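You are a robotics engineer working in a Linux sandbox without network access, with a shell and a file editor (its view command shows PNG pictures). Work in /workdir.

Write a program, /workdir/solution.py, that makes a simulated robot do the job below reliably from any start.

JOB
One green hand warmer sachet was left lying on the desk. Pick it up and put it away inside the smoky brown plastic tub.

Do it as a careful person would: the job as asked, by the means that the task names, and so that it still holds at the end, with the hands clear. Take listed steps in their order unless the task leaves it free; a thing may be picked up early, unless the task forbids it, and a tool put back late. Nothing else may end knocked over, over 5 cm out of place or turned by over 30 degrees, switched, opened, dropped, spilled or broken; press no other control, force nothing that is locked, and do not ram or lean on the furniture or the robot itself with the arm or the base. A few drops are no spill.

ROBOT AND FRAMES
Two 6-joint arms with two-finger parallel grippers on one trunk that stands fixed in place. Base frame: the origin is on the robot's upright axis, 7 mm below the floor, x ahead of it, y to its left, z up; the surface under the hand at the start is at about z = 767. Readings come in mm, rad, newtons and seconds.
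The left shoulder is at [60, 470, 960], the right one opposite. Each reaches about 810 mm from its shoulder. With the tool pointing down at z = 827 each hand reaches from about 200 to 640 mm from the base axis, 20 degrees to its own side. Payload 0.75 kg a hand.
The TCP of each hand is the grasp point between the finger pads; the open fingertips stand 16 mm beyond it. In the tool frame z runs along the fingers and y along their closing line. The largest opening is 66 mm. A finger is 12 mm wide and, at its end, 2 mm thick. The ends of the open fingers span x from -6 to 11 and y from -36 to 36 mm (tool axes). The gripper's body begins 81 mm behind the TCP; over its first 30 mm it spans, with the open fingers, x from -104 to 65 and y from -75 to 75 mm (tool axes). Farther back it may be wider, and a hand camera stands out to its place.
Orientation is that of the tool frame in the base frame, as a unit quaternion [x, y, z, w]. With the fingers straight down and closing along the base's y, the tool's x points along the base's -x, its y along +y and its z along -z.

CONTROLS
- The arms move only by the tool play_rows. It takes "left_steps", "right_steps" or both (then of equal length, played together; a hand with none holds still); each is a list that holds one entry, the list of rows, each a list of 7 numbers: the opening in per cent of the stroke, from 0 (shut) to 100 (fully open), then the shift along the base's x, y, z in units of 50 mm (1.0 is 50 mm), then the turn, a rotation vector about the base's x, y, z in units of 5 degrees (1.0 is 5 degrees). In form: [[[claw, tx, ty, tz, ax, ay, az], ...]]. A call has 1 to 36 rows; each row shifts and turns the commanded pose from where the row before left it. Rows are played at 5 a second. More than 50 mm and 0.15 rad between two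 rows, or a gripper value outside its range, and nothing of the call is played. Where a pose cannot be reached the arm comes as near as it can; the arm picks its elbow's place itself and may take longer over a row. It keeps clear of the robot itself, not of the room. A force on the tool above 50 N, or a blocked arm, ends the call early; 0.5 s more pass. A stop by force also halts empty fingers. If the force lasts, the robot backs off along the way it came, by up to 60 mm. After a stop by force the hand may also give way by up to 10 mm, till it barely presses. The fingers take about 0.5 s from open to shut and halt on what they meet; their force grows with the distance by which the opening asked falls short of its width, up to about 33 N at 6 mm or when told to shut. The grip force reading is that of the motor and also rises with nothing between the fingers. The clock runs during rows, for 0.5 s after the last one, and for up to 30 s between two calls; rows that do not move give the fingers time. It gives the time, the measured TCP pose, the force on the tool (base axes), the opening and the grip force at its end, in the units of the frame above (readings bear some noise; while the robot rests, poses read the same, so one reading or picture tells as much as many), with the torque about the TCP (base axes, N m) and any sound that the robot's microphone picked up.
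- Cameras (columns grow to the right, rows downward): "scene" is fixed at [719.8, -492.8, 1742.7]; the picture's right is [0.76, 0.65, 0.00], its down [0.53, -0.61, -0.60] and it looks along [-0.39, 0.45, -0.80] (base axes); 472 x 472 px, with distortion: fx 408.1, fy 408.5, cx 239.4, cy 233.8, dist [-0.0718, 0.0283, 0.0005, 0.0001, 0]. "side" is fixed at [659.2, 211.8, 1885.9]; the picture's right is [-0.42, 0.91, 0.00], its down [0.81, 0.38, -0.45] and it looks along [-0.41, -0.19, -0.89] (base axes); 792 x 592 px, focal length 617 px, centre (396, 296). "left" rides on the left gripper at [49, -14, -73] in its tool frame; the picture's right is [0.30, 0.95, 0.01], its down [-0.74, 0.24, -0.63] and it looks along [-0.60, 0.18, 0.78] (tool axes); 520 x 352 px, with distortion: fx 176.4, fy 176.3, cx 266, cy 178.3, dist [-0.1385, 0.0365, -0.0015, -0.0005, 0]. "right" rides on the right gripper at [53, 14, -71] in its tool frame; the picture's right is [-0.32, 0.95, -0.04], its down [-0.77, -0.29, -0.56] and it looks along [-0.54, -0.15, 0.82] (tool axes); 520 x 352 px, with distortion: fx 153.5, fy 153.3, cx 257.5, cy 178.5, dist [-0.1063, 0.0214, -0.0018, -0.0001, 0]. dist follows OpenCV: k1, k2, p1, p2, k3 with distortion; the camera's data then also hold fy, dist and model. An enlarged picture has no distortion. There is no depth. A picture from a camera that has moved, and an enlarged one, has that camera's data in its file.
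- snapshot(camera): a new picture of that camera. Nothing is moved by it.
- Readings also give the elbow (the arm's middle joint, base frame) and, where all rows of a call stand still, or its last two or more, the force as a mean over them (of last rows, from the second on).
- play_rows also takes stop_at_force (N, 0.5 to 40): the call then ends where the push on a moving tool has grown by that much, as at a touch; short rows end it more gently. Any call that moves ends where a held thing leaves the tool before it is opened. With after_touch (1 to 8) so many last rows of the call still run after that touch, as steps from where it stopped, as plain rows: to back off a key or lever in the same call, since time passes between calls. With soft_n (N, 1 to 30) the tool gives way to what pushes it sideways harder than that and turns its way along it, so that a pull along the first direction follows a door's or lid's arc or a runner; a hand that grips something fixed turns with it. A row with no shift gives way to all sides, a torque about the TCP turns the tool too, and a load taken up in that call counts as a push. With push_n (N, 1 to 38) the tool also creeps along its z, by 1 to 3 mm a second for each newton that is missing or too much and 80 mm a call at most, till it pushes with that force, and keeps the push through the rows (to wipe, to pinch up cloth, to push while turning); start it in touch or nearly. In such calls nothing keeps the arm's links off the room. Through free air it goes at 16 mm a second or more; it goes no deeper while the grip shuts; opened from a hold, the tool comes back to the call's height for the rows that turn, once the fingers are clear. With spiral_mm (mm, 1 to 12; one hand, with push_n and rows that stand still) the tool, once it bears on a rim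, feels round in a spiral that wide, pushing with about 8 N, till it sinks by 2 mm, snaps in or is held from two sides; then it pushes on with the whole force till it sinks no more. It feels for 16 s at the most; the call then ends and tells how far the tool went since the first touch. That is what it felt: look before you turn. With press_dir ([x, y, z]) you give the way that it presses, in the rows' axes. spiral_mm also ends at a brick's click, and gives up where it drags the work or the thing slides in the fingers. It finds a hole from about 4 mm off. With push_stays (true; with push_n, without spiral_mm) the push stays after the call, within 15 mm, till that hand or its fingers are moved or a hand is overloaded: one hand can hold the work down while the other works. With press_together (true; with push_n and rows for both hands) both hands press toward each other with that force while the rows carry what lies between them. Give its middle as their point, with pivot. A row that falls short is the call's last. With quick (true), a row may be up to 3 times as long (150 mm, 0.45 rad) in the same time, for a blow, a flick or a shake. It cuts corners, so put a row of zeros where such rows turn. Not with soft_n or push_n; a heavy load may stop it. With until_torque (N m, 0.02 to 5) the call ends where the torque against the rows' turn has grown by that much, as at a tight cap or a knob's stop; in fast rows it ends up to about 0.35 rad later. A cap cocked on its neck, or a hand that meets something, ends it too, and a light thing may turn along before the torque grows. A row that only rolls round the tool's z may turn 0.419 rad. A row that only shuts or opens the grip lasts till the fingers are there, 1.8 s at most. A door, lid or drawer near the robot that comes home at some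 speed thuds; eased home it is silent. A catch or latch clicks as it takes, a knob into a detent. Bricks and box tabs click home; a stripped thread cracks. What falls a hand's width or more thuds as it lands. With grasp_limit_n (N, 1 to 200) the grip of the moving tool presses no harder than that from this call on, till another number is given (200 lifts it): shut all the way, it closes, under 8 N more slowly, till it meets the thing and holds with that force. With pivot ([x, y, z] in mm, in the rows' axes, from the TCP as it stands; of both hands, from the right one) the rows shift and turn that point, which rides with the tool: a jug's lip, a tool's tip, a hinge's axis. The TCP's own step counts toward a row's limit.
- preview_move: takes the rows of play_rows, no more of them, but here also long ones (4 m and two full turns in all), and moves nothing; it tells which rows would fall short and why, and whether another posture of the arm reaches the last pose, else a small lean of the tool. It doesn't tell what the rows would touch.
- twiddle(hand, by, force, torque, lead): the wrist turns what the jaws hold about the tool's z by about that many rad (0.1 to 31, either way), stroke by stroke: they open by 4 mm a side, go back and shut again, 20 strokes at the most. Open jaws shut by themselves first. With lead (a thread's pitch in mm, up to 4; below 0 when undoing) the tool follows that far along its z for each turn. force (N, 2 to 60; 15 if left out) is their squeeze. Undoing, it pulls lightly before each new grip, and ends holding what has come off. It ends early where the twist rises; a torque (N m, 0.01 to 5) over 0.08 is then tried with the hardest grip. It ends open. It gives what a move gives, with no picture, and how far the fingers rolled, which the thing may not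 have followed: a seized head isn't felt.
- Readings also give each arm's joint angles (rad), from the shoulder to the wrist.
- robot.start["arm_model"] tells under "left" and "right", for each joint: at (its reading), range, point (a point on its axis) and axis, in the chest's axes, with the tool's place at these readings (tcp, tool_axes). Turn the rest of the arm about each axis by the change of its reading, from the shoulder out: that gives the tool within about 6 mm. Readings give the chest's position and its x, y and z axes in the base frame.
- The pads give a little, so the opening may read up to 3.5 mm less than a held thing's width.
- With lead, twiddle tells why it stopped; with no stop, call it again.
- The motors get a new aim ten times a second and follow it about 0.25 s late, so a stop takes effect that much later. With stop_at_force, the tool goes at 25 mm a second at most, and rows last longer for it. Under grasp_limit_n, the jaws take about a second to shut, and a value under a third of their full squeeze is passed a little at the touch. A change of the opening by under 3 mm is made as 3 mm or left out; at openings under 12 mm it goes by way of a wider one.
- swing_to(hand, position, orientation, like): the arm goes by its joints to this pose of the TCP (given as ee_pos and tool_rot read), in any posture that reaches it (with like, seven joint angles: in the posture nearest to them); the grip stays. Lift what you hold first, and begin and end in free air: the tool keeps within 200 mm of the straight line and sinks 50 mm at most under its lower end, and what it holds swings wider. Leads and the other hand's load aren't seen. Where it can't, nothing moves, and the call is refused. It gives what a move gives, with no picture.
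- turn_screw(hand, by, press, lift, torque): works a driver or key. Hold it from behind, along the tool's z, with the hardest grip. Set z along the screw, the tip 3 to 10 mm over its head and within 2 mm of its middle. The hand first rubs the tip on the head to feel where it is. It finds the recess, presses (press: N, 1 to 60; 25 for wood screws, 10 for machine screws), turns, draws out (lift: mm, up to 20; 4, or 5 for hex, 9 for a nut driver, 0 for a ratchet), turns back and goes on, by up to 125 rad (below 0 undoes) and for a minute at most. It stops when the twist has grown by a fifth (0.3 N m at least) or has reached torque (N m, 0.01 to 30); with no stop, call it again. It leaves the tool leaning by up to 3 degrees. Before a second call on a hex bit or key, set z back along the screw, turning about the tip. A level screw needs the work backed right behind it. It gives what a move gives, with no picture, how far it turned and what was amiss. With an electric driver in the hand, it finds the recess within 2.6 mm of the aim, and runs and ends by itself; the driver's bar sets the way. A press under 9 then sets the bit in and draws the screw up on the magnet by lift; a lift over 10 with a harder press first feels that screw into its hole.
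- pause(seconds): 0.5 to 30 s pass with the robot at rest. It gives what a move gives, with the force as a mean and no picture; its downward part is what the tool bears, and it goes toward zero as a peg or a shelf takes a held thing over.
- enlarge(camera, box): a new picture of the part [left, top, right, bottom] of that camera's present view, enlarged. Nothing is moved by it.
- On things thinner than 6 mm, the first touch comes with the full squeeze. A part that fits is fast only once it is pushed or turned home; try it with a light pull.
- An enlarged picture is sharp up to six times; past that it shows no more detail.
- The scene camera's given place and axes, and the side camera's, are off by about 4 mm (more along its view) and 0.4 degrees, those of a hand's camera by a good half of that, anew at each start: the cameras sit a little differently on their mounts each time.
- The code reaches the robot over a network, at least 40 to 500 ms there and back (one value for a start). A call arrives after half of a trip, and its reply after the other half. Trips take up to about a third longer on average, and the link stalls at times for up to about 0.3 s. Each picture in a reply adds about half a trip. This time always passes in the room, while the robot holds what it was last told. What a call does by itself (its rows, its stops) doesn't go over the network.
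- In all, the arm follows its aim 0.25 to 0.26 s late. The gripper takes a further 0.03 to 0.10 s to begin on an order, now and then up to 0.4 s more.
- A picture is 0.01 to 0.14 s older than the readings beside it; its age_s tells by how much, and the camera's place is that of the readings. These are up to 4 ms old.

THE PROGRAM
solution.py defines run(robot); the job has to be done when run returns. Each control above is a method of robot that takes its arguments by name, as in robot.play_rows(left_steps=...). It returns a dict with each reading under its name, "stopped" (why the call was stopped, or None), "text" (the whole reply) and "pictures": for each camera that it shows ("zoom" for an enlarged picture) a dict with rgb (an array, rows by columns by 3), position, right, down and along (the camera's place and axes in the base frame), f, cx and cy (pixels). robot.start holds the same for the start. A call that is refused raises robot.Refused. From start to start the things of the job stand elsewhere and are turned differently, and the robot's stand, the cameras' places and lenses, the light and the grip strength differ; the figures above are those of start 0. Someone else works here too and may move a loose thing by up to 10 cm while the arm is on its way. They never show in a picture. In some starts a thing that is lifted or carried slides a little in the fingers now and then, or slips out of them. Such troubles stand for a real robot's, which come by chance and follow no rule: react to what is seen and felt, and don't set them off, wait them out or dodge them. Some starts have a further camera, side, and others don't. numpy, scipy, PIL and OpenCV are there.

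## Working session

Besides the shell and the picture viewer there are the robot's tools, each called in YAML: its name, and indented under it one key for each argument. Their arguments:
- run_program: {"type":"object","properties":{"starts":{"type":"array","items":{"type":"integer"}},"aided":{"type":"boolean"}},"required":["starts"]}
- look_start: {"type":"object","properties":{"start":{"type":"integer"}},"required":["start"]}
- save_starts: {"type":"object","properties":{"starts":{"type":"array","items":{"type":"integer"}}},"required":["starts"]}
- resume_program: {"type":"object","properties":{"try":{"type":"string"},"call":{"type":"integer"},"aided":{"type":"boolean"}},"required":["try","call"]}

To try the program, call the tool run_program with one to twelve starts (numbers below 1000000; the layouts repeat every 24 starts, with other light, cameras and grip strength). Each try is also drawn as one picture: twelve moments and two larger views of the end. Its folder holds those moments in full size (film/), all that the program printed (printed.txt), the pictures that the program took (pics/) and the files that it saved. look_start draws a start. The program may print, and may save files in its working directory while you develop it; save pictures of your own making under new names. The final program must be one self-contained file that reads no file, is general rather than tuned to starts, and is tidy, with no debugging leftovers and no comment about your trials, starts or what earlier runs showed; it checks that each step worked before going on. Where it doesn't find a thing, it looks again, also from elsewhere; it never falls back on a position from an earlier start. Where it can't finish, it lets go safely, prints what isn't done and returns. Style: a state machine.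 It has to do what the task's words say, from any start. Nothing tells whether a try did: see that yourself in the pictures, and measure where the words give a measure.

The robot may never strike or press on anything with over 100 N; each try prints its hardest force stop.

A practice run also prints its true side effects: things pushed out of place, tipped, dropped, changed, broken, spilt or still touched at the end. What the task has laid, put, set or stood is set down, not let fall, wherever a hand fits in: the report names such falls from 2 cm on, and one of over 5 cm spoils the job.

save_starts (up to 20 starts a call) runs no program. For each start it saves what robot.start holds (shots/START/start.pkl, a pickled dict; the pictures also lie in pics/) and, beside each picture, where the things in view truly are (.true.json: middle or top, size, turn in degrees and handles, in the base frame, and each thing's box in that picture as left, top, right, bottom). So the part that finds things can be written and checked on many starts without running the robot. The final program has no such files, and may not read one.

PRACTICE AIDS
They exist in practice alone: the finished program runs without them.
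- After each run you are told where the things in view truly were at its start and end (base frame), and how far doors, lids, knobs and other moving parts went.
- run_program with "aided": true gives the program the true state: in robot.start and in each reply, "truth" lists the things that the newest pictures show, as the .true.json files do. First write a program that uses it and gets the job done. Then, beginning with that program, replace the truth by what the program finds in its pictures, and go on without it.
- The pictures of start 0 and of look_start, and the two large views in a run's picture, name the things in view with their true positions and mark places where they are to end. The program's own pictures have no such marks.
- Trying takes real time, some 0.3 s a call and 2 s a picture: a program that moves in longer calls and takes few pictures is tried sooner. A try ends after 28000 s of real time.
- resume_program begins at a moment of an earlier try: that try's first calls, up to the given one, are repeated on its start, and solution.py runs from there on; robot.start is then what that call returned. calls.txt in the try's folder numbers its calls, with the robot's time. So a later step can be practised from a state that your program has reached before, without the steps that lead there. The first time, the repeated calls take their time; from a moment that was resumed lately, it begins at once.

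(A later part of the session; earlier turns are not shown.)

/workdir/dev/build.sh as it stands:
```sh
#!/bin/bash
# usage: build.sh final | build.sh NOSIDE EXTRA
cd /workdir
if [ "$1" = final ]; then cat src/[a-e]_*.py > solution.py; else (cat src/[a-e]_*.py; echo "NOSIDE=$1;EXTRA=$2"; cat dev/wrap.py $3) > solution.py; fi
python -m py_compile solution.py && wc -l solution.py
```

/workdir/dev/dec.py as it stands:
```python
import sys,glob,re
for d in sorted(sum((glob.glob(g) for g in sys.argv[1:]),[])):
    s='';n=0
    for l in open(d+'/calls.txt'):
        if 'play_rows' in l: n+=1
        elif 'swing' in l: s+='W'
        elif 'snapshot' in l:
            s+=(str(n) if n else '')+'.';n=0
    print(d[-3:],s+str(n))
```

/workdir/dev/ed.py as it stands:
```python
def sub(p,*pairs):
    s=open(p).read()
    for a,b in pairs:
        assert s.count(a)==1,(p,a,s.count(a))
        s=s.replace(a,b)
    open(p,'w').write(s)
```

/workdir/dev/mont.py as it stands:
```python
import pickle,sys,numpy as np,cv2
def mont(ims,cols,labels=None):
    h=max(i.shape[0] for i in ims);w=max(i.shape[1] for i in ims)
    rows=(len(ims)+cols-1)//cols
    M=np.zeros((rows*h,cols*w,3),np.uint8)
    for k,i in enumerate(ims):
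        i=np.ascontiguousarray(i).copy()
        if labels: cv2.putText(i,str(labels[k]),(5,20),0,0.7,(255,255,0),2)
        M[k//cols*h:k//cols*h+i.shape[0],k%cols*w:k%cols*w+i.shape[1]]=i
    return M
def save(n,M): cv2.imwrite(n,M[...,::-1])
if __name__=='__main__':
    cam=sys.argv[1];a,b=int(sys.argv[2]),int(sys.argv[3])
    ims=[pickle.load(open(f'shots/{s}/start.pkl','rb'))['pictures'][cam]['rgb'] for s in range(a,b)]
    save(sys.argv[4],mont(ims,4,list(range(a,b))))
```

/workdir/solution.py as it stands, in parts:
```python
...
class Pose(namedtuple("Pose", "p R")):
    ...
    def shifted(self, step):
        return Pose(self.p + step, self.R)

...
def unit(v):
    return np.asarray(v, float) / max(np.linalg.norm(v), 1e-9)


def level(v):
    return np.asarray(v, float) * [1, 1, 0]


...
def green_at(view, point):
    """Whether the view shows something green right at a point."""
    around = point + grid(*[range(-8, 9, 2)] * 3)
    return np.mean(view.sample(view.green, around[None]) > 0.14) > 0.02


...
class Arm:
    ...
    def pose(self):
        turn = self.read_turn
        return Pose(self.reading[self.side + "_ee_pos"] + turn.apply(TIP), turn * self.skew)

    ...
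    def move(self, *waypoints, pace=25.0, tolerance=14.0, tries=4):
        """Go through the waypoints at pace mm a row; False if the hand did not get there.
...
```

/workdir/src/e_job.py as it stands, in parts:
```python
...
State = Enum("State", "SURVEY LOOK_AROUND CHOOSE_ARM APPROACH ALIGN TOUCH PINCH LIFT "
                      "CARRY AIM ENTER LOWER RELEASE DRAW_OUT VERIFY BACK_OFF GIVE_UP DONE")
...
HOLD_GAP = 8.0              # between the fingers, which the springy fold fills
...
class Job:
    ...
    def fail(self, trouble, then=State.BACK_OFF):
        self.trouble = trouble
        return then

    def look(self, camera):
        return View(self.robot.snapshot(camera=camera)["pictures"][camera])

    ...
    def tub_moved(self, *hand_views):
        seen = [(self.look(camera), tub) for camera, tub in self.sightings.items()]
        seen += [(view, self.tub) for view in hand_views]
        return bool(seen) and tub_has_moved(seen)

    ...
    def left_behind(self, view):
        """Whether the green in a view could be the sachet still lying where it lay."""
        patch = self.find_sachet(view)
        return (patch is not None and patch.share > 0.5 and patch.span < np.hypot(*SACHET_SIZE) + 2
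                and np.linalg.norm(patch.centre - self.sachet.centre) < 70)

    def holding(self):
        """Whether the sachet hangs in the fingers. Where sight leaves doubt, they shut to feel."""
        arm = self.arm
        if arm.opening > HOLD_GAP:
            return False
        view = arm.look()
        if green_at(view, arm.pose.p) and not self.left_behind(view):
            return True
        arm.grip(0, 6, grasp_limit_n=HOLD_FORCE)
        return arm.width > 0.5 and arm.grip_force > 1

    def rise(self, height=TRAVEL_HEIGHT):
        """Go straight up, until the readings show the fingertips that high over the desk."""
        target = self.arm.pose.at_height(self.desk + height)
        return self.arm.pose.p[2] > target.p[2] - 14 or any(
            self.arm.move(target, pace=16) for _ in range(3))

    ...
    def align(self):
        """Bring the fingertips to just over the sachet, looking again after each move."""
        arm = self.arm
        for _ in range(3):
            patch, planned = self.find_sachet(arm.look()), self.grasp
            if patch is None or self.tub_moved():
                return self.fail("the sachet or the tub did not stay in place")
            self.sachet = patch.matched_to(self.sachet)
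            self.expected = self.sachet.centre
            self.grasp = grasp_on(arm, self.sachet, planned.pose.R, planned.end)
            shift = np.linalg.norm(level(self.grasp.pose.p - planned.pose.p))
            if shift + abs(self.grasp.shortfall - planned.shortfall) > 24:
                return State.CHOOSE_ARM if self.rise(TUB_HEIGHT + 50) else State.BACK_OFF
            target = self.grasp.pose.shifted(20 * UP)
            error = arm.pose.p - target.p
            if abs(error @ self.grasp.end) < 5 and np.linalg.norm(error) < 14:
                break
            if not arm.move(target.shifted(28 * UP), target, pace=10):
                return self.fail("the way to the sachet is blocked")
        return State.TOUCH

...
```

View /workdir/dev/m.png

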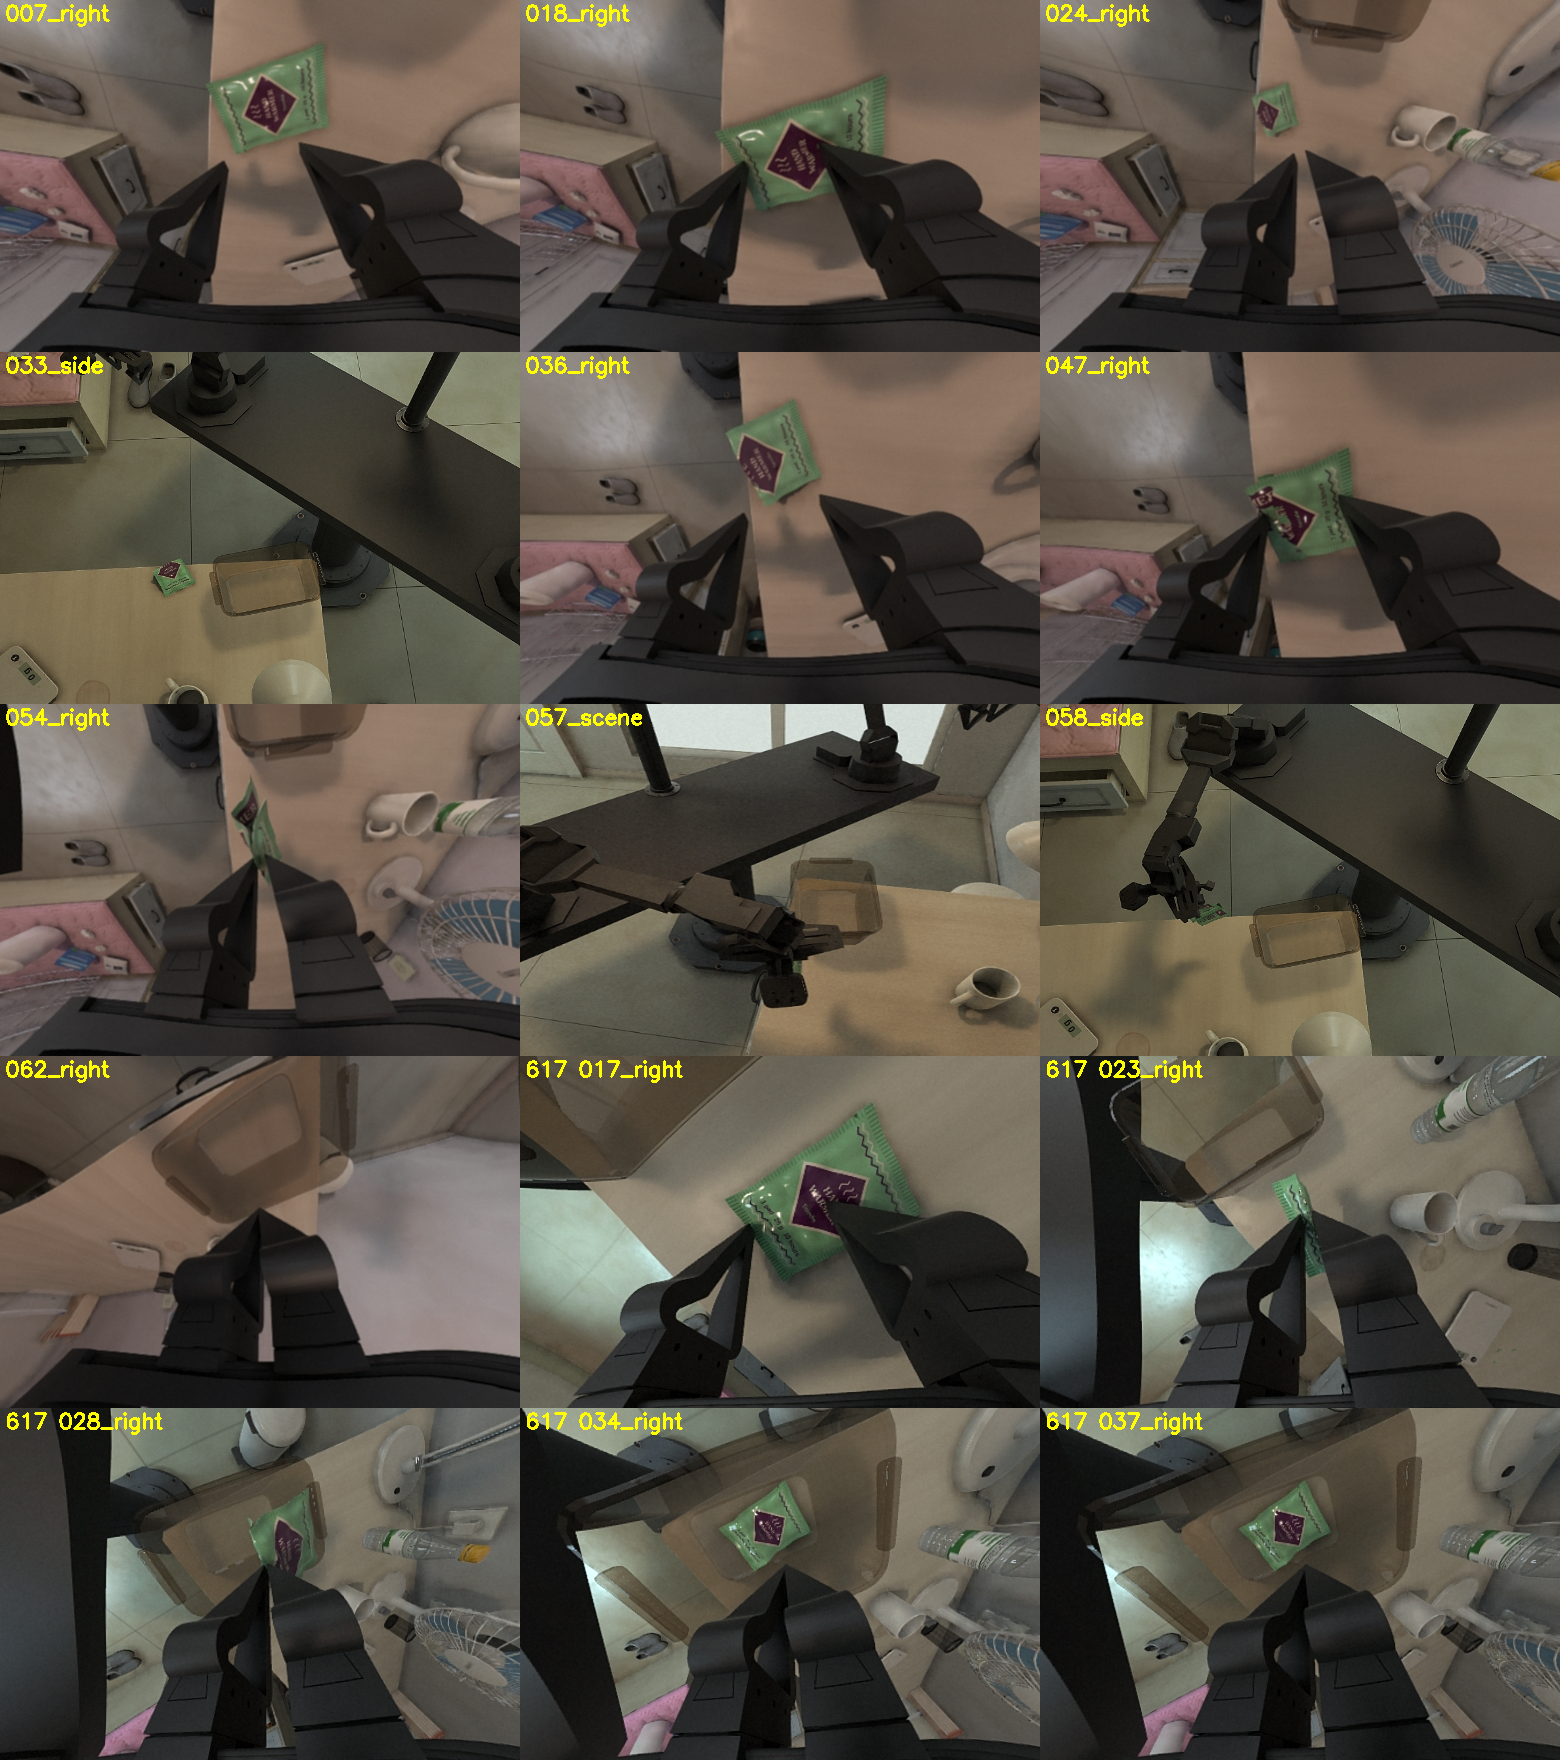

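```bash
cd /workdir && python dev/dec.py 'runs/057_*' 'runs/058_*' 'runs/061_*' 'runs/062_*' | sed -e 's/\.\.\.[78]\.1\.[12]\.1\.[12]\.[12]$//' ; python - <<'E'
import sys,json;sys.path.insert(0,'dev')
import numpy as np,cv2
from PIL import Image
from mont import *
import glob
ims=[];N=[]
for r in ['067_start616']:
    fs=sorted(glob.glob(f'runs/{r}/pics/*right.png'))
    for f in fs[3:6]+fs[7:8]+fs[9:11]:
        ims.append(np.array(Image.open(f).convert('RGB')));N.append(r[-3:]+' '+f[-13:-4])
save('dev/m.png',mont(ims,3,N))
E
```

```text
432 ..2...1...1...3.4.1.3..1...1...3.3...1....1....1
433 ..3...1...3.4...2....1....1...7.1.8.1.9.1.8.1.8.1.9.1.2.2
434 ..2...1...3.4.1.3..1...1...3.4.1.3..1...1...3.4...2....1....1
435 ..2...1...3.4...1....2....1
436 ..2...1...3.4.1.3..1...4...1...4...1...2.4...1.1.3..1...1...3.5....1....2....1
437 ..2...1...3.4...1....2....1
438 ..2...1...3.4...1....2....1
439 ..2...1...3.4...1....2....1
440 ..2...1...3.7...2....1....1
441 ..2...1...4...1...3.4...2....2....1
442 ..2...1...3.4.1.3..1...1...3.4...2.1.3..1.1
443 ..2...1...4...1...3.4...2....1....1
444 ..2...1...3.4...1....1....1
445 ..2...1...4...1...4.4...2....1....1...8.1.8.1.8.1.1.1.2.2
446 ..3...1...3.4...2.1.4..2...1...3.4....2.1.4..2...1...3.4....1....2....1
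447 ..2...1...4.4.1.3..1...1...1...3.4...2....1....1
448 ..2...1...3.4...3....1....1...9.1.2.1.2.1
449 ..2...1...3.4...1....2....1
450 ..2...1...3.4...2.1.3..1...1...3.4....2....1....1
451 ..2...1...3.4...2....1....1...2.2.2..1.1
452 ..2...1...1...3.4...2....2....1
453 ..2...1...4...1...3.6...3....2....1...8.1.8.1.2.1.2.1
454 ..2...1...3.4...1....2....1
455 ..2...1...3.4...1....2....1...8.1.8.1.1.1.2.1
480 ..2...1...1...4.3...1....2....1
481 ..3...1...3.4...2....1....1
482 ..2...1...4...1...3.4...2....1....1...9.1.1.1.3.1
483 ..2...1...4...1...3.2...2...2.4...1....2....1...9.1.1.1.2.1
484 ..2...1...3.4.1..2....2....1
485 ..2...1...3.4.1.3..1..1..3.5..2...1...1..8.1.8.1.8.1.2.1.2.1
486 ..2...1...2.4...2....1....1
487 ..2...1...4...1...3.5...2....1....1
488 ..2...1...1...3.5...1....2....1
489 ..2...4...1...3.4...2....1....1
490 ..2...1...3.4.1.3..1...1...3.5...2....1....1
491 ..2...1...3.4...2....1....1
492 ..2...1...3.4...1....1....1
493 ..2...1...3.4.1.3..1...4...1...1...2.4...2....1....1
494 ..2...1...3.4.1.3..2...1...3.4...2....1....1
495 ..2...1...4...1...3.4...1....2....1
496 ..2...1...1...3.4...2....1....1
497 ..2...1...4...1...3.4.1..1....2....1
498 ..2...1...4.4...2....1....1
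499 ..2...1...3.4.1..2..1...1...3.4...2....1....1
500 ..2...1...2.4...2....1....1...8.1.8.1.1.1.2.1
501 ..2...1...4...1...3.4.1..2....1....1...8.1.11.1.8.1.2.1.2.1
502 ..2...1...3.4...2....2....1
503 ..2...1...4...1...3.4...2....1....1
```

View /workdir/dev/m.png

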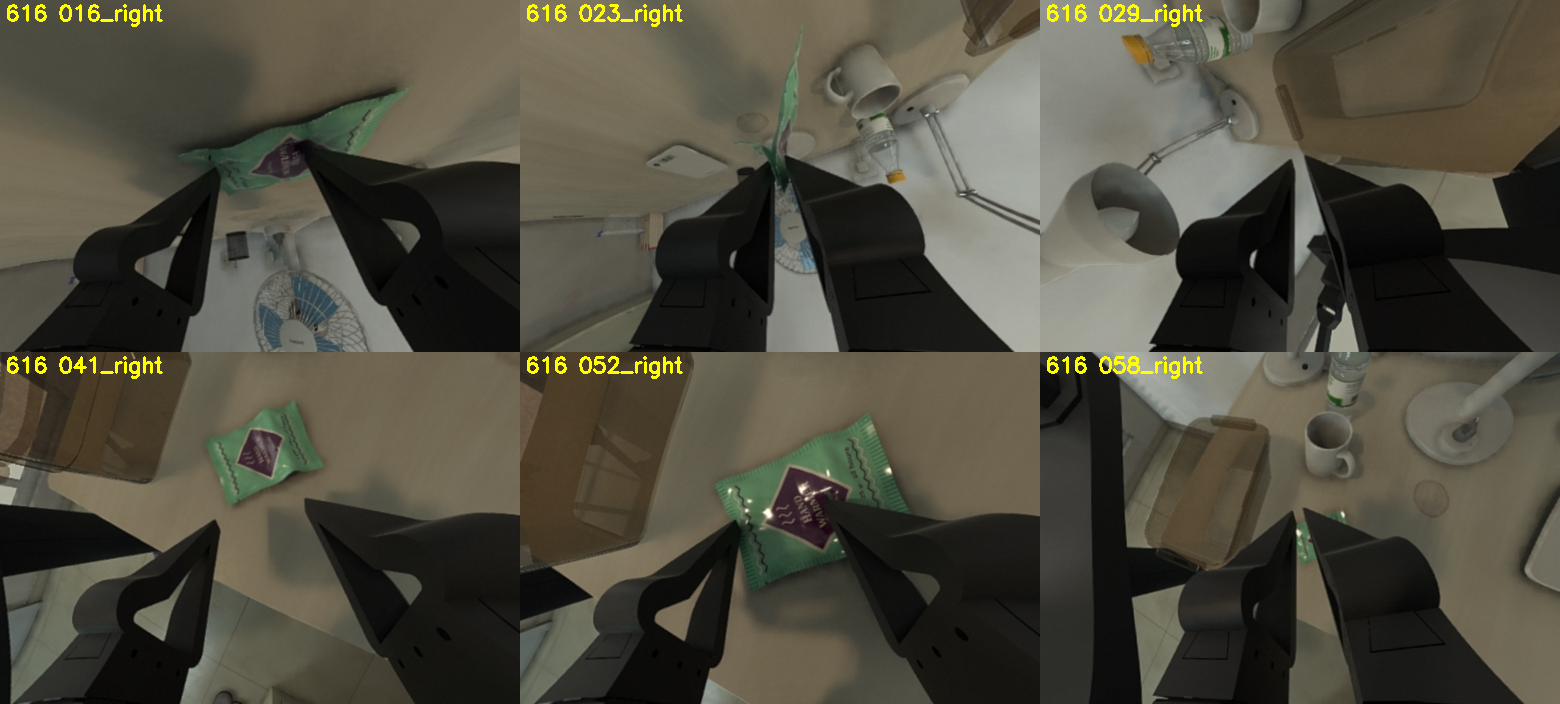

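```bash
cd /workdir && cat > dev/holds3.py <<'E'
import re,glob,sys,numpy as np,collections
pat=re.compile(r'^\s+(\d+) ([rl]) ([\d.]+) \[(.*?)\] -> \[(.*?)\] F \[(.*?)\] w (\S+) (\S+) (.*?)S (\[.*?\]|None)')
T=collections.defaultdict(list)
for f in sorted(glob.glob('runs/0[2-9]*/log.txt')):
    st=None;ep=None;run=f.split('/')[1][:3]
    def flush(res):
        global ep
        if ep and ep['L'] and ep['P']:
            kind='gap' if 5.5<ep['P'][-1][0]<9.6 and len(ep['P'])==2 and run>='048' else 'shut'
            if res=='lost': res='m' if (ep['L'][-1][2]>100 or not ep['C']) else 'L'
            T[run,kind].append(res)
        ep=None
    for l in open(f):
        if re.match(r'^[A-Z_]+$',l.strip()):
            st=l.strip()
            if st=='PINCH': ep={'P':[],'L':[],'C':[]}
            if st=='RELEASE': flush('+')
        if 'slipped' in l or 'did not stay in the f' in l or 'did not come' in l: flush('lost')
        m=pat.match(l)
        if m and ep:
            x=(float(m[7]),float(m[8]),np.linalg.norm(np.array(eval('['+m[5]+']'))-np.array(eval(m[10]) or [0,0,0])))
            if st=='PINCH': ep['P'].append(x)
            elif st=='LIFT': ep['L'].append(x)
            elif st in('CARRY','AIM','ENTER','LOWER'): ep['C'].append(x)
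for k,v in T.items(): print(*k,''.join(v))
E
python dev/holds3.py; for i in 14 15 16 17 18; do echo "== $i"; wc -l dev/exp$i.py; done; cat dev/exp18.py | cut -c1-220
```

```text
030 shut ++++++++++LL
048 gap +m++++++++++
048 shut ++m
051 gap ++mm+++++m++
051 shut m+++
059 gap +mm
059 shut ++
060 shut ++++
060 gap +++++++++
063 gap +L+++++
063 shut +
064 gap L
065 shut ++++
065 gap ++
== 14
15 dev/exp14.py
== 15
18 dev/exp15.py
== 16
42 dev/exp16.py
== 17
44 dev/exp17.py
== 18
41 dev/exp18.py
import json,random
def run(robot):
    global PINCH_OPENING,HEM,PRESS,PINCH_TILT
    robot=Spy(robot);job=Job(robot);T=lambda:robot.T['hand warmer sachet'];S=lambda:np.array(T()['centre'],float)
    Job.tub_moved=lambda *a:False
    hang=lambda:round(float(np.linalg.norm(job.arm.pose.to_local(S())+TIP)),1)
    rnd=random.Random(str(robot.start['right_ee_pos'])+str(SEED));home=None;st=State.SURVEY;out=open('res.json','w')
    for it in range(N):
        V={k:rnd.choice(v) for k,v in FAC.items()};PINCH_OPENING=V.get('op',60.);HEM=V.get('hem',12.);PINCH_TILT=V.get('tilt',10);PRESS=dict(PRESS,push_n=7)
        for n in range(12):
            job.visits[st]+=1
            st=getattr(job,st.name.lower())()
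            if st in(State.PINCH,State.GIVE_UP,State.LOOK_AROUND):break
        if st is not State.PINCH: print('no pinch',it,*PATH[-5:]);break
        arm=job.arm;F=lambda:arm.reading[arm.side+'_gripper_force']
        V.update(it=it,share=round(job.sachet.share,2),t=round(np.degrees(np.linalg.norm(arm.coordinates(job.grasp.pose)[4:]))),off=round(float((arm.pose.p-S())@job.grasp.end),1),len=round(float(job.sachet.edge(job.grasp
        if home is None: home=S()+(25 if S()[0]<560 else 0)*unit(level(np.array([800,0,0])-S()))
        PRESS=dict(PRESS,push_n=V.get('push',7));log('VARIANT',V)
        if V.get('push',7)!=7: arm.grip(PINCH_OPENING,4,**PRESS)
        c0=[arm.pose.to_local(T()['corners']).round().tolist()]
        DO[V.get('do','cur')](job);c0.append(arm.pose.to_local(T()['corners']).round().tolist())
        V.update(w0=arm.width,f0=F());job.rise(100);V.update(h=hang(),w=arm.width,f=F(),held=bool(S()[2]>job.desk+30));c0.append(arm.pose.to_local(T()['corners']).round().tolist());V['c']=c0
        arm.look()
        if V['held']:
            top=arm.pose
            for k in range(SHAKES):
                arm.move(Pose(top.p+(1-k%2)*30*UP,Rot.from_rotvec((1-k%2)*.4*np.cross(arm.outward(top.p),UP))*top.R),pace=16);robot.pause(seconds=4)
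            arm.grip(arm.opening,1);V.update(h2=hang(),w2=arm.width,f2=F())
            g=arm.pose.shifted(level(home-S())+15*job.grasp.end)
            if V['h2']<75: arm.move(g.shifted(-55*job.grasp.end).at_height(job.desk+75),g.at_height(job.desk+14),pace=12,tolerance=8,tries=2)
        print(json.dumps(V),file=out,flush=True)
        for o in(20,40,60): arm.grip(o,1,grasp_limit_n=200)
        job.rise(110)
        job.expected=S();job.sachet=job.find_sachet(arm.look());st=State.APPROACH
        if not job.sachet or job.sachet.share<0.7 or S()[2]>job.desk+30: break
    job.rise();job.arm.stand_by();job.fixed_views()
def gap(g,lim):
    def f(job):
        job.arm.grip(12,2,grasp_limit_n=200,**PRESS);job.arm.grip(g,3,grasp_limit_n=lim,**PRESS)
    return f
DO=dict(cur=Job.pinch,g2=gap(2,200),g8=gap(8,200))
```

```bash
cd /workdir && cat dev/res.py; python - <<'E'
import glob,json,collections,numpy as np
R=collections.defaultdict(list)
for f in sorted(glob.glob('runs/*/res.json')):
    for l in open(f):
        try: v=json.loads(l)
        except: continue
        if isinstance(v,dict): R[f[5:8]].append(v)
for k,vs in R.items():
    print('==',k,len(vs),[x for x in vs[0] if x!='c'])
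    for fac in ('do','op','hem','tilt','push'):
        if fac in vs[0]:
            g=collections.defaultdict(list)
            for v in vs: g[str(v[fac])].append(v)
            print('  ',fac,{a:'%d/%d/%d'%(sum(x.get('held',0) and x.get('h2',0)<75 for x in b),sum(x.get('held',0) for x in b),len(b)) for a,b in sorted(g.items())})
E
tail -12 dev/exp16.py | cut -c1-250; tail -12 dev/exp17.py | cut -c1-250;  grep -n -A12 'def pinch' dev/src_v2/e_job.py
```

```text
import sys,glob,collections
D=collections.defaultdict(list)
for f in sorted(glob.glob(f'runs/{sys.argv[1]}_*/log.txt')):
    for l in open(f):
        if l.startswith('RES'):
            w=l.split();D[int(w[1])].append((f.split('start')[1].split('/')[0],w[2],' '.join(w[3:]).replace('. ',' ').replace('.]',']').replace('[ ','[')))
for k in sorted(D):
    print(k,dict(collections.Counter(x[1] for x in D[k])),' '.join(x[0]+x[1][0] for x in D[k] if x[1]!='OK'))
    if len(sys.argv)>2:
        for x in D[k][::int(sys.argv[2])]: print('    ',*x)
== 047 36 ['push', 'hem', 'op', 'tilt', 'do', 'it', 'share', 't', 'off', 'len', 'sgn', 'roll', 'w0', 'f0', 'h', 'w', 'f', 'held', 'h2', 'w2', 'f2']
   do {'cur': '17/17/20', 'g2': '13/14/16'}
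   op {'60': '16/16/21', '66': '14/15/15'}
   hem {'12': '9/9/12', '19': '8/9/10', '5': '13/13/14'}
   tilt {'0': '9/10/12', '20': '13/13/16', '35': '8/8/8'}
   push {'14': '9/10/11', '21': '12/12/13', '7': '9/9/12'}
            print('SNAG',file=out,flush=True);arm.grip(0,5);arm.grip(66,2)
        job.expected=S();job.sachet=job.find_sachet(arm.look()) or job.sachet;st=State.APPROACH

def gap(g,lim):
    def f(job):
        job.arm.grip(12,2,grasp_limit_n=200,**PRESS);job.arm.grip(g,3,grasp_limit_n=lim,**PRESS)
    return f
def direct(g):
    def f(job): job.arm.grip(g,3,grasp_limit_n=200,**PRESS);job.arm.grip(g,1,**PRESS)
    return f
VAR=dict(op66=dict(op=66.),g8=dict(op=66.,do=gap(8,200)),g5=dict(op=66.,do=gap(5,6)),g3=dict(op=66.,do=gap(2.5,6)),d6=dict(op=66.,do=direct(6)),lim3=dict(op=66.,do=gap(0,3)))
REPS=2
        job.rise(130)
        if S()[2]>job.desk+35:
            print('SNAG',name,file=out,flush=True);arm.grip(0,5);arm.grip(66,2)
        job.expected=S();job.sachet=job.find_sachet(arm.look()) or job.sachet;st=State.APPROACH

def gap(g,lim):
    def f(job):
        job.arm.grip(12,2,grasp_limit_n=200,**PRESS);job.arm.grip(g,3,grasp_limit_n=lim,**PRESS)
    return f
def direct(g):
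    def f(job): job.arm.grip(g,3,grasp_limit_n=200,**PRESS);job.arm.grip(g,1,**PRESS)
    return f
196:    def pinch(self):
197-        """Gather a fold firmly, then hold it lightly: a hard grip squeezes it out."""
198-        arm = self.arm
199-        arm.grip(12, 2, grasp_limit_n=200, **PRESS)
200-        for _ in range(3):
201-            width = arm.width
202-            arm.grip(0, 3, grasp_limit_n=HOLD_FORCE, **PRESS)
203-            if arm.width < 5 or width - arm.width < 0.5:
204-                break
205-        return State.LIFT
206-
207-    def lift(self):
208-        """Lift until the sachet clears the rim, and make sure that it has come along."""
```

```bash
cd /workdir && python - <<'E'
import glob,json,numpy as np
for f in sorted(glob.glob('runs/047*/res.json')):
    for l in open(f):
        v=json.loads(l);c=np.array(v['c'])
        if not v['held'] or v['it']==0: print(f[14:17],v['it'],'HELD' if v['held'] else 'miss',v['do'],'p',v['push'],'op',v['op'],'t',v['t'],'w0',v['w0'],v['f0'],'y0',c[0][:,1].min(),c[0][:,1].max(),'x0',c[0][:,0].mean().round(),'y1',c[1][:,1].min(),c[1][:,1].max(),'x1',c[1][:,0].mean().round(),'h',v['h'])
E
python - <<'E'
import sys,json,glob;sys.path.insert(0,'/workdir/dev')
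import numpy as np,cv2
from PIL import Image
from mont import *
ims=[];N=[]
for r in ['066_start602','066_start605','067_start612','067_start613','067_start618','067_start622','061_start485','061_start490','062_start493','062_start494']:
    fs=sorted(glob.glob(f'/workdir/runs/{r}/pics/*.png'))
    for i in range(5,len(fs)-2):
        if all('right' in f for f in fs[i:i+3]):
            for f in fs[i:i+2]:
                ims.append(np.array(Image.open(f).convert('RGB'))[0:260,100:440]);N.append(r[-3:]+' '+f[-13:-10])
            break
save('/workdir/dev/m.png',mont(ims,4,N))
E
```

```text
384 0 HELD g2 p 7 op 66 t 20 w0 1.9 2.2 y0 -65.0 53.0 x0 3.0 y1 -51.0 28.0 x1 0.0 h 28.2
384 1 miss cur p 7 op 60 t 20 w0 6.3 4.0 y0 -59.0 71.0 x0 10.0 y1 -32.0 50.0 x1 10.0 h 102.1
386 0 HELD g2 p 21 op 60 t 20 w0 5.0 13.2 y0 -48.0 78.0 x0 -5.0 y1 -36.0 50.0 x1 -13.0 h 26.9
387 0 HELD g2 p 14 op 66 t 25 w0 3.1 3.2 y0 -44.0 84.0 x0 -4.0 y1 -17.0 53.0 x1 -1.0 h 18.2
388 0 HELD g2 p 21 op 66 t 20 w0 4.5 8.4 y0 -79.0 57.0 x0 8.0 y1 -48.0 26.0 x1 9.0 h 24.4
390 0 HELD g2 p 21 op 60 t 20 w0 2.2 2.6 y0 -51.0 72.0 x0 4.0 y1 -34.0 53.0 x1 9.0 h 25.9
390 6 miss g2 p 21 op 60 t 20 w0 2.8 2.3 y0 -46.0 82.0 x0 -1.0 y1 -40.0 44.0 x1 7.0 h 93.4
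394 0 HELD g2 p 7 op 60 t 10 w0 2.7 2.4 y0 -75.0 49.0 x0 5.0 y1 -30.0 35.0 x1 5.0 h 21.2
395 0 HELD cur p 21 op 60 t 35 w0 2.9 5.0 y0 -90.0 41.0 x0 1.0 y1 -53.0 17.0 x1 2.0 h 23.5
396 0 HELD cur p 14 op 66 t 35 w0 1.8 13.5 y0 -54.0 65.0 x0 -16.0 y1 -37.0 66.0 x1 -6.0 h 42.8
397 0 HELD cur p 14 op 66 t 20 w0 3.2 5.5 y0 -80.0 40.0 x0 -9.0 y1 -66.0 11.0 x1 -3.0 h 26.1
397 1 miss cur p 7 op 60 t 20 w0 7.2 5.8 y0 -59.0 56.0 x0 -11.0 y1 -56.0 32.0 x1 -5.0 h 116.6
399 0 HELD g2 p 21 op 66 t 0 w0 3.1 6.0 y0 -35.0 85.0 x0 -3.0 y1 -18.0 77.0 x1 -17.0 h 44.2
402 0 HELD cur p 21 op 60 t 30 w0 2.0 4.1 y0 -30.0 110.0 x0 11.0 y1 -9.0 84.0 x1 4.0 h 33.9
402 1 miss cur p 7 op 60 t 35 w0 13.9 7.8 y0 -52.0 83.0 x0 7.0 y1 -26.0 76.0 x1 6.0 h 109.1
402 2 miss g2 p 14 op 60 t 35 w0 1.4 1.9 y0 -51.0 70.0 x0 0.0 y1 -46.0 75.0 x1 2.0 h 105.0
407 0 HELD cur p 7 op 60 t 35 w0 8.8 5.8 y0 -64.0 74.0 x0 -2.0 y1 -46.0 53.0 x1 -3.0 h 26.5
```

View /workdir/dev/m.png

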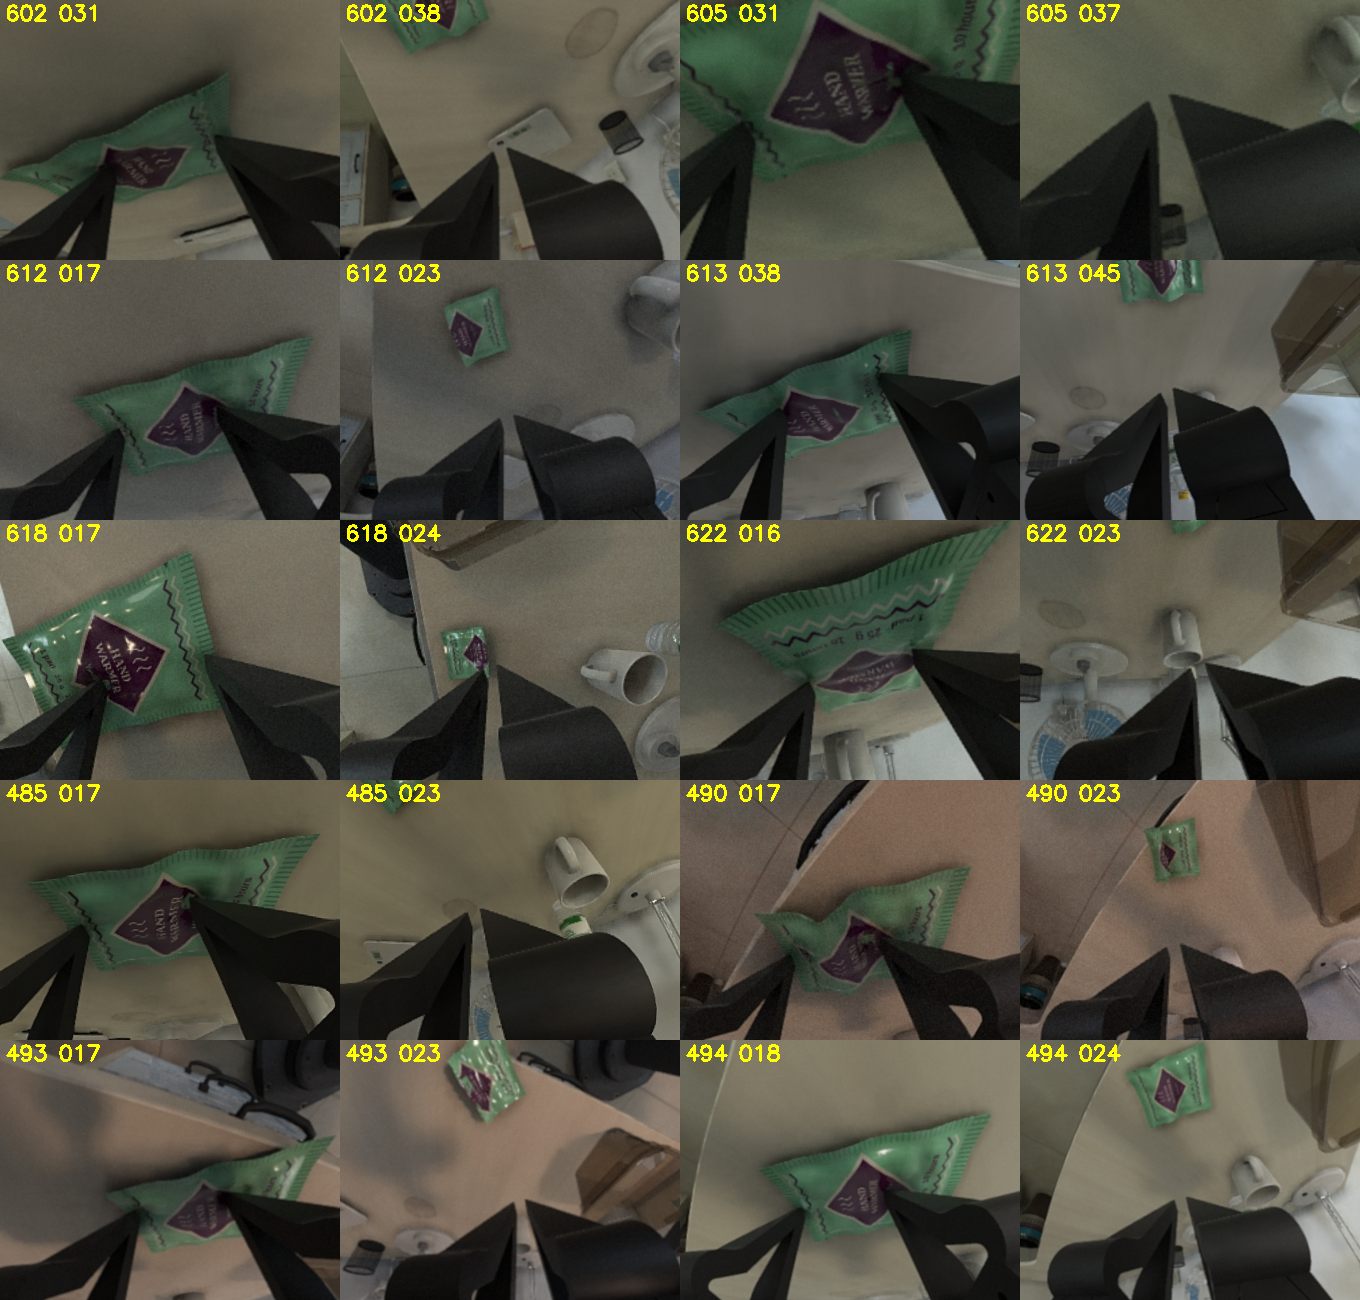

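```bash
cd /workdir && for r in 040 041 042 043 044 045 046 049 050 052 053 054 055 056; do d=$(ls -d runs/${r}_* | head -1); echo $r $(ls -d runs/${r}_* | wc -l) $(ls $d | tr '\n' ' '); done; sed -n 1,32p dev/exp16.py | cut -c1-260; cat runs/045*/res.txt runs/046*/res.txt 2>/dev/null | cut -c1-150 | head -8
```

```text
040 1 calls.txt film film.png log.txt printed.txt solution.py
041 1 calls.txt film film.png log.txt printed.txt solution.py
042 1 calls.txt film film.png log.txt printed.txt solution.py
043 1 calls.txt film film.png log.txt printed.txt solution.py
044 6 calls.txt film film.png log.txt pics printed.txt res.txt solution.py
045 12 calls.txt film film.png log.txt pics printed.txt res.txt solution.py
046 10 calls.txt film film.png log.txt pics printed.txt res.txt solution.py
049 1 calls.txt film film.png log.txt printed.txt solution.py
050 1 calls.txt film film.png log.txt pics printed.txt solution.py
052 1 calls.txt film film.png log.txt pics printed.txt solution.py
053 1 calls.txt film film.png log.txt pics printed.txt solution.py
054 1 calls.txt film film.png log.txt pics printed.txt solution.py
055 1 calls.txt film film.png log.txt pics printed.txt solution.py
056 1 calls.txt film film.png log.txt pics printed.txt solution.py
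def fold(robot,arm):
    t=robot.T['hand warmer sachet'];c=np.array(t['corners'],float);q=arm.pose.to_local(t['centre'])
    return np.linalg.norm(q+TIP),q
def run(robot):
    global PINCH_OPENING,HEM,PRESS
    robot=Spy(robot);job=Job(robot);T=lambda:robot.T['hand warmer sachet'];S=lambda:np.array(T()['centre'],float)
    home=None;names=list(VAR);k0=int(S()[0])%len(names);st=State.SURVEY;out=open('res.txt','w')
    for name in (names[k0:]+names[:k0])*REPS:
        V=VAR[name];PINCH_OPENING=V.get('op',60.);HEM=V.get('hem',12.);PRESS=dict(PRESS,push_n=7)
        for n in range(20):
            st=getattr(job,st.name.lower())()
            if st in(State.PINCH,State.GIVE_UP,State.LOOK_AROUND):break
        if st is not State.PINCH: print('no pinch',*PATH[-5:]);return
        arm=job.arm;s0=arm.pose.to_local(S());z0=arm.pose.p[2]
        if home is None: home=S()+(15 if S()[0]<560 else 0)*unit(level(np.array([800,0,0])-S()))
        PRESS=dict(PRESS,push_n=V.get('push',7));log('VARIANT',name)
        V.get('do',Job.pinch)(job)
        w=arm.width;f0=arm.reading[arm.side+'_gripper_force'];dz=arm.pose.p[2]-z0;job.rise(110);h,q=fold(robot,arm);h2=0
        if S()[2]>job.desk+30:
            top=arm.pose
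            for k in range(4):
                arm.move(Pose(top.p+(1-k%2)*90*UP,Rot.from_rotvec((1-k%2)*.4*np.cross(arm.outward(top.p),UP))*top.R),pace=16);robot.pause(seconds=1.5)
            arm.grip(arm.opening,1)
            h2=fold(robot,arm)[0]
        print(name,'t%.0f w %.1f>%.1f f %.1f>%.1f hang %d %d'%(np.degrees(np.linalg.norm(arm.coordinates(arm.pose)[4:])),w,arm.width,f0,arm.reading[arm.side+'_gripper_force'],h,h2),file=out,flush=True)
        if S()[2]>job.desk+30:
            g=arm.pose.shifted(level(home-S()))
            arm.move(g.at_height(job.desk+80),g.at_height(job.desk+24),pace=14,tolerance=8)
        arm.grip(12,1,grasp_limit_n=200);arm.grip(66,2);job.rise(110)
        if S()[2]>job.desk+35:
            print('SNAG',file=out,flush=True);arm.grip(0,5);arm.grip(66,2)
        job.expected=S();job.sachet=job.find_sachet(arm.look()) or job.sachet;st=State.APPROACH
g8w 0 t0 sh 0.96 w 8.5>7.7 f 2.5>0.1>0.1 hang 108 0
cur 1 t0 sh 0.92 w 10.9>2.0 f 4.2>4.1>4.1 hang 15 29
g8 2 t0 sh 0.92 w 11.8>8.3 f 0.2>0.0>0.0 hang 36 37
g8w 3 t0 sh 0.91 w 11.2>8.2 f 0.0>0.1>0.1 hang 117 0
cur 4 t0 sh 0.91 w 4.9>1.9 f 5.8>7.3>8.0 hang 23 23
g8 5 t0 sh 0.91 w 8.9>7.2 f 0.5>0.5>0.5 hang 34 45
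g8w 6 t0 sh 0.91 w 9.5>7.6 f 3.5>0.1>0.1 hang 113 0
cur 7 t0 sh 0.93 w 11.3>1.1 f 4.2>13.8>12.6 hang 46 47
```

```bash
cd /workdir && python - <<'E'
import glob,collections
R=collections.defaultdict(str)
for f in sorted(glob.glob('runs/*/res.txt')):
    last=None
    for l in open(f):
        w=l.split()
        if w[0]=='SNAG': R[last]+='s';continue
        if 'hang' not in w: continue
        i=w.index('hang');h,h2=int(w[i+1]),int(w[i+2]);last=(f[5:8],w[0])
        R[last]+='m' if h>75 else 'L' if h2>75 else '+'
for k,v in sorted(R.items()): print(*k,v)
E
tail -4 runs/045_*/solution.py | grep VAR | sort -u | cut -c1-300; tail -4 runs/046_*/solution.py | grep VAR | sort -u | cut -c1-300
```

```text
031 base ++++
031 hem5 ++++
031 mid m+++
031 nopress ++++
031 op66 m+++
031 push15 ++++
031 push3 ++++
031 slow ++++
044 d6 m+m++++++++
044 g3 ++m+++++m++
044 g5 +mmLL+++++
044 g8 ++++s+++++
044 lim3 +s++L+++++++
044 op66 L+m+m+++s++
045 cur +++++++L+++++++s++LL++++++++++++++++++++++++++
045 g8 +++++++++++m++++m+++++++++++++++++mm+++++m++m
045 g8w mmm+++++++++++++++m+++m++m++++++++m+++++m+++
046 d8 mmm+++++m++m+mm++++m+m+
046 g6 +mm++++++m+++L++L++++++m
046 g8 +mm++Lm+++++++++mm+mLtail: option used in invalid context -- 4
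tail: option used in invalid context -- 4
```

```bash
cd /workdir && python - <<'E'
import sys;sys.path.insert(0,'dev')
from ed import sub
sub('src/e_job.py',
('''        """Whether the sachet hangs in the fingers. Where sight leaves doubt, they shut to feel."""
        arm = self.arm
        if arm.opening > HOLD_GAP:
            return False
        view = arm.look()
        if green_at(view, arm.pose.p) and not self.left_behind(view):
            return True
''','''        """Whether the sachet hangs in the fingers. If none is seen there, they shut to feel."""
        arm = self.arm
        if arm.opening > HOLD_GAP:
            return False
        if green_at(arm.look(), arm.pose.p):
            return True
'''),
('''        """Lift until the sachet clears the rim, and make sure that it has come along."""
        if self.rise() and self.holding():
            return State.CARRY
''','''        """Lift until the sachet clears the rim, and make sure that it has come along.

        A step toward the tub tells a held sachet from one on the desk behind the fingertips.
        """
        arm = self.arm
        held = self.rise() and self.holding()
        if held and self.left_behind(arm.look()):
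            arm.move(arm.pose.shifted(100 * unit(level(self.tub.p - arm.pose.p))), pace=18)
            held = self.holding()
        if held:
            return State.CARRY
'''),
('''            if patch is None or self.tub_moved():
                return self.fail("the sachet or the tub did not stay in place")
''','''            if patch is None:
                self.expected = None
                return self.fail("the sachet was not seen under the hand")
            if self.tub_moved():
                return self.fail("the tub did not stay in place")
'''))
E
dev/build.sh final && diff dev/final_066.py solution.py; cp solution.py dev/final_068.py; awk 'length>100' solution.py
```

```text
1028 solution.py
747c747
<         """Whether the sachet hangs in the fingers. Where sight leaves doubt, they shut to feel."""
---
>         """Whether the sachet hangs in the fingers. If none is seen there, they shut to feel."""
751,752c751
<         view = arm.look()
<         if green_at(view, arm.pose.p) and not self.left_behind(view):
---
>         if green_at(arm.look(), arm.pose.p):
837,838c836,840
<             if patch is None or self.tub_moved():
<                 return self.fail("the sachet or the tub did not stay in place")
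---
>             if patch is None:
>                 self.expected = None
>                 return self.fail("the sachet was not seen under the hand")
>             if self.tub_moved():
>                 return self.fail("the tub did not stay in place")
896,897c898,907
<         """Lift until the sachet clears the rim, and make sure that it has come along."""
<         if self.rise() and self.holding():
---
>         """Lift until the sachet clears the rim, and make sure that it has come along.
> 
>         A step toward the tub tells a held sachet from one on the desk behind the fingertips.
>         """
>         arm = self.arm
>         held = self.rise() and self.holding()
>         if held and self.left_behind(arm.look()):
>             arm.move(arm.pose.shifted(100 * unit(level(self.tub.p - arm.pose.p))), pace=18)
>             held = self.holding()
>         if held:
```

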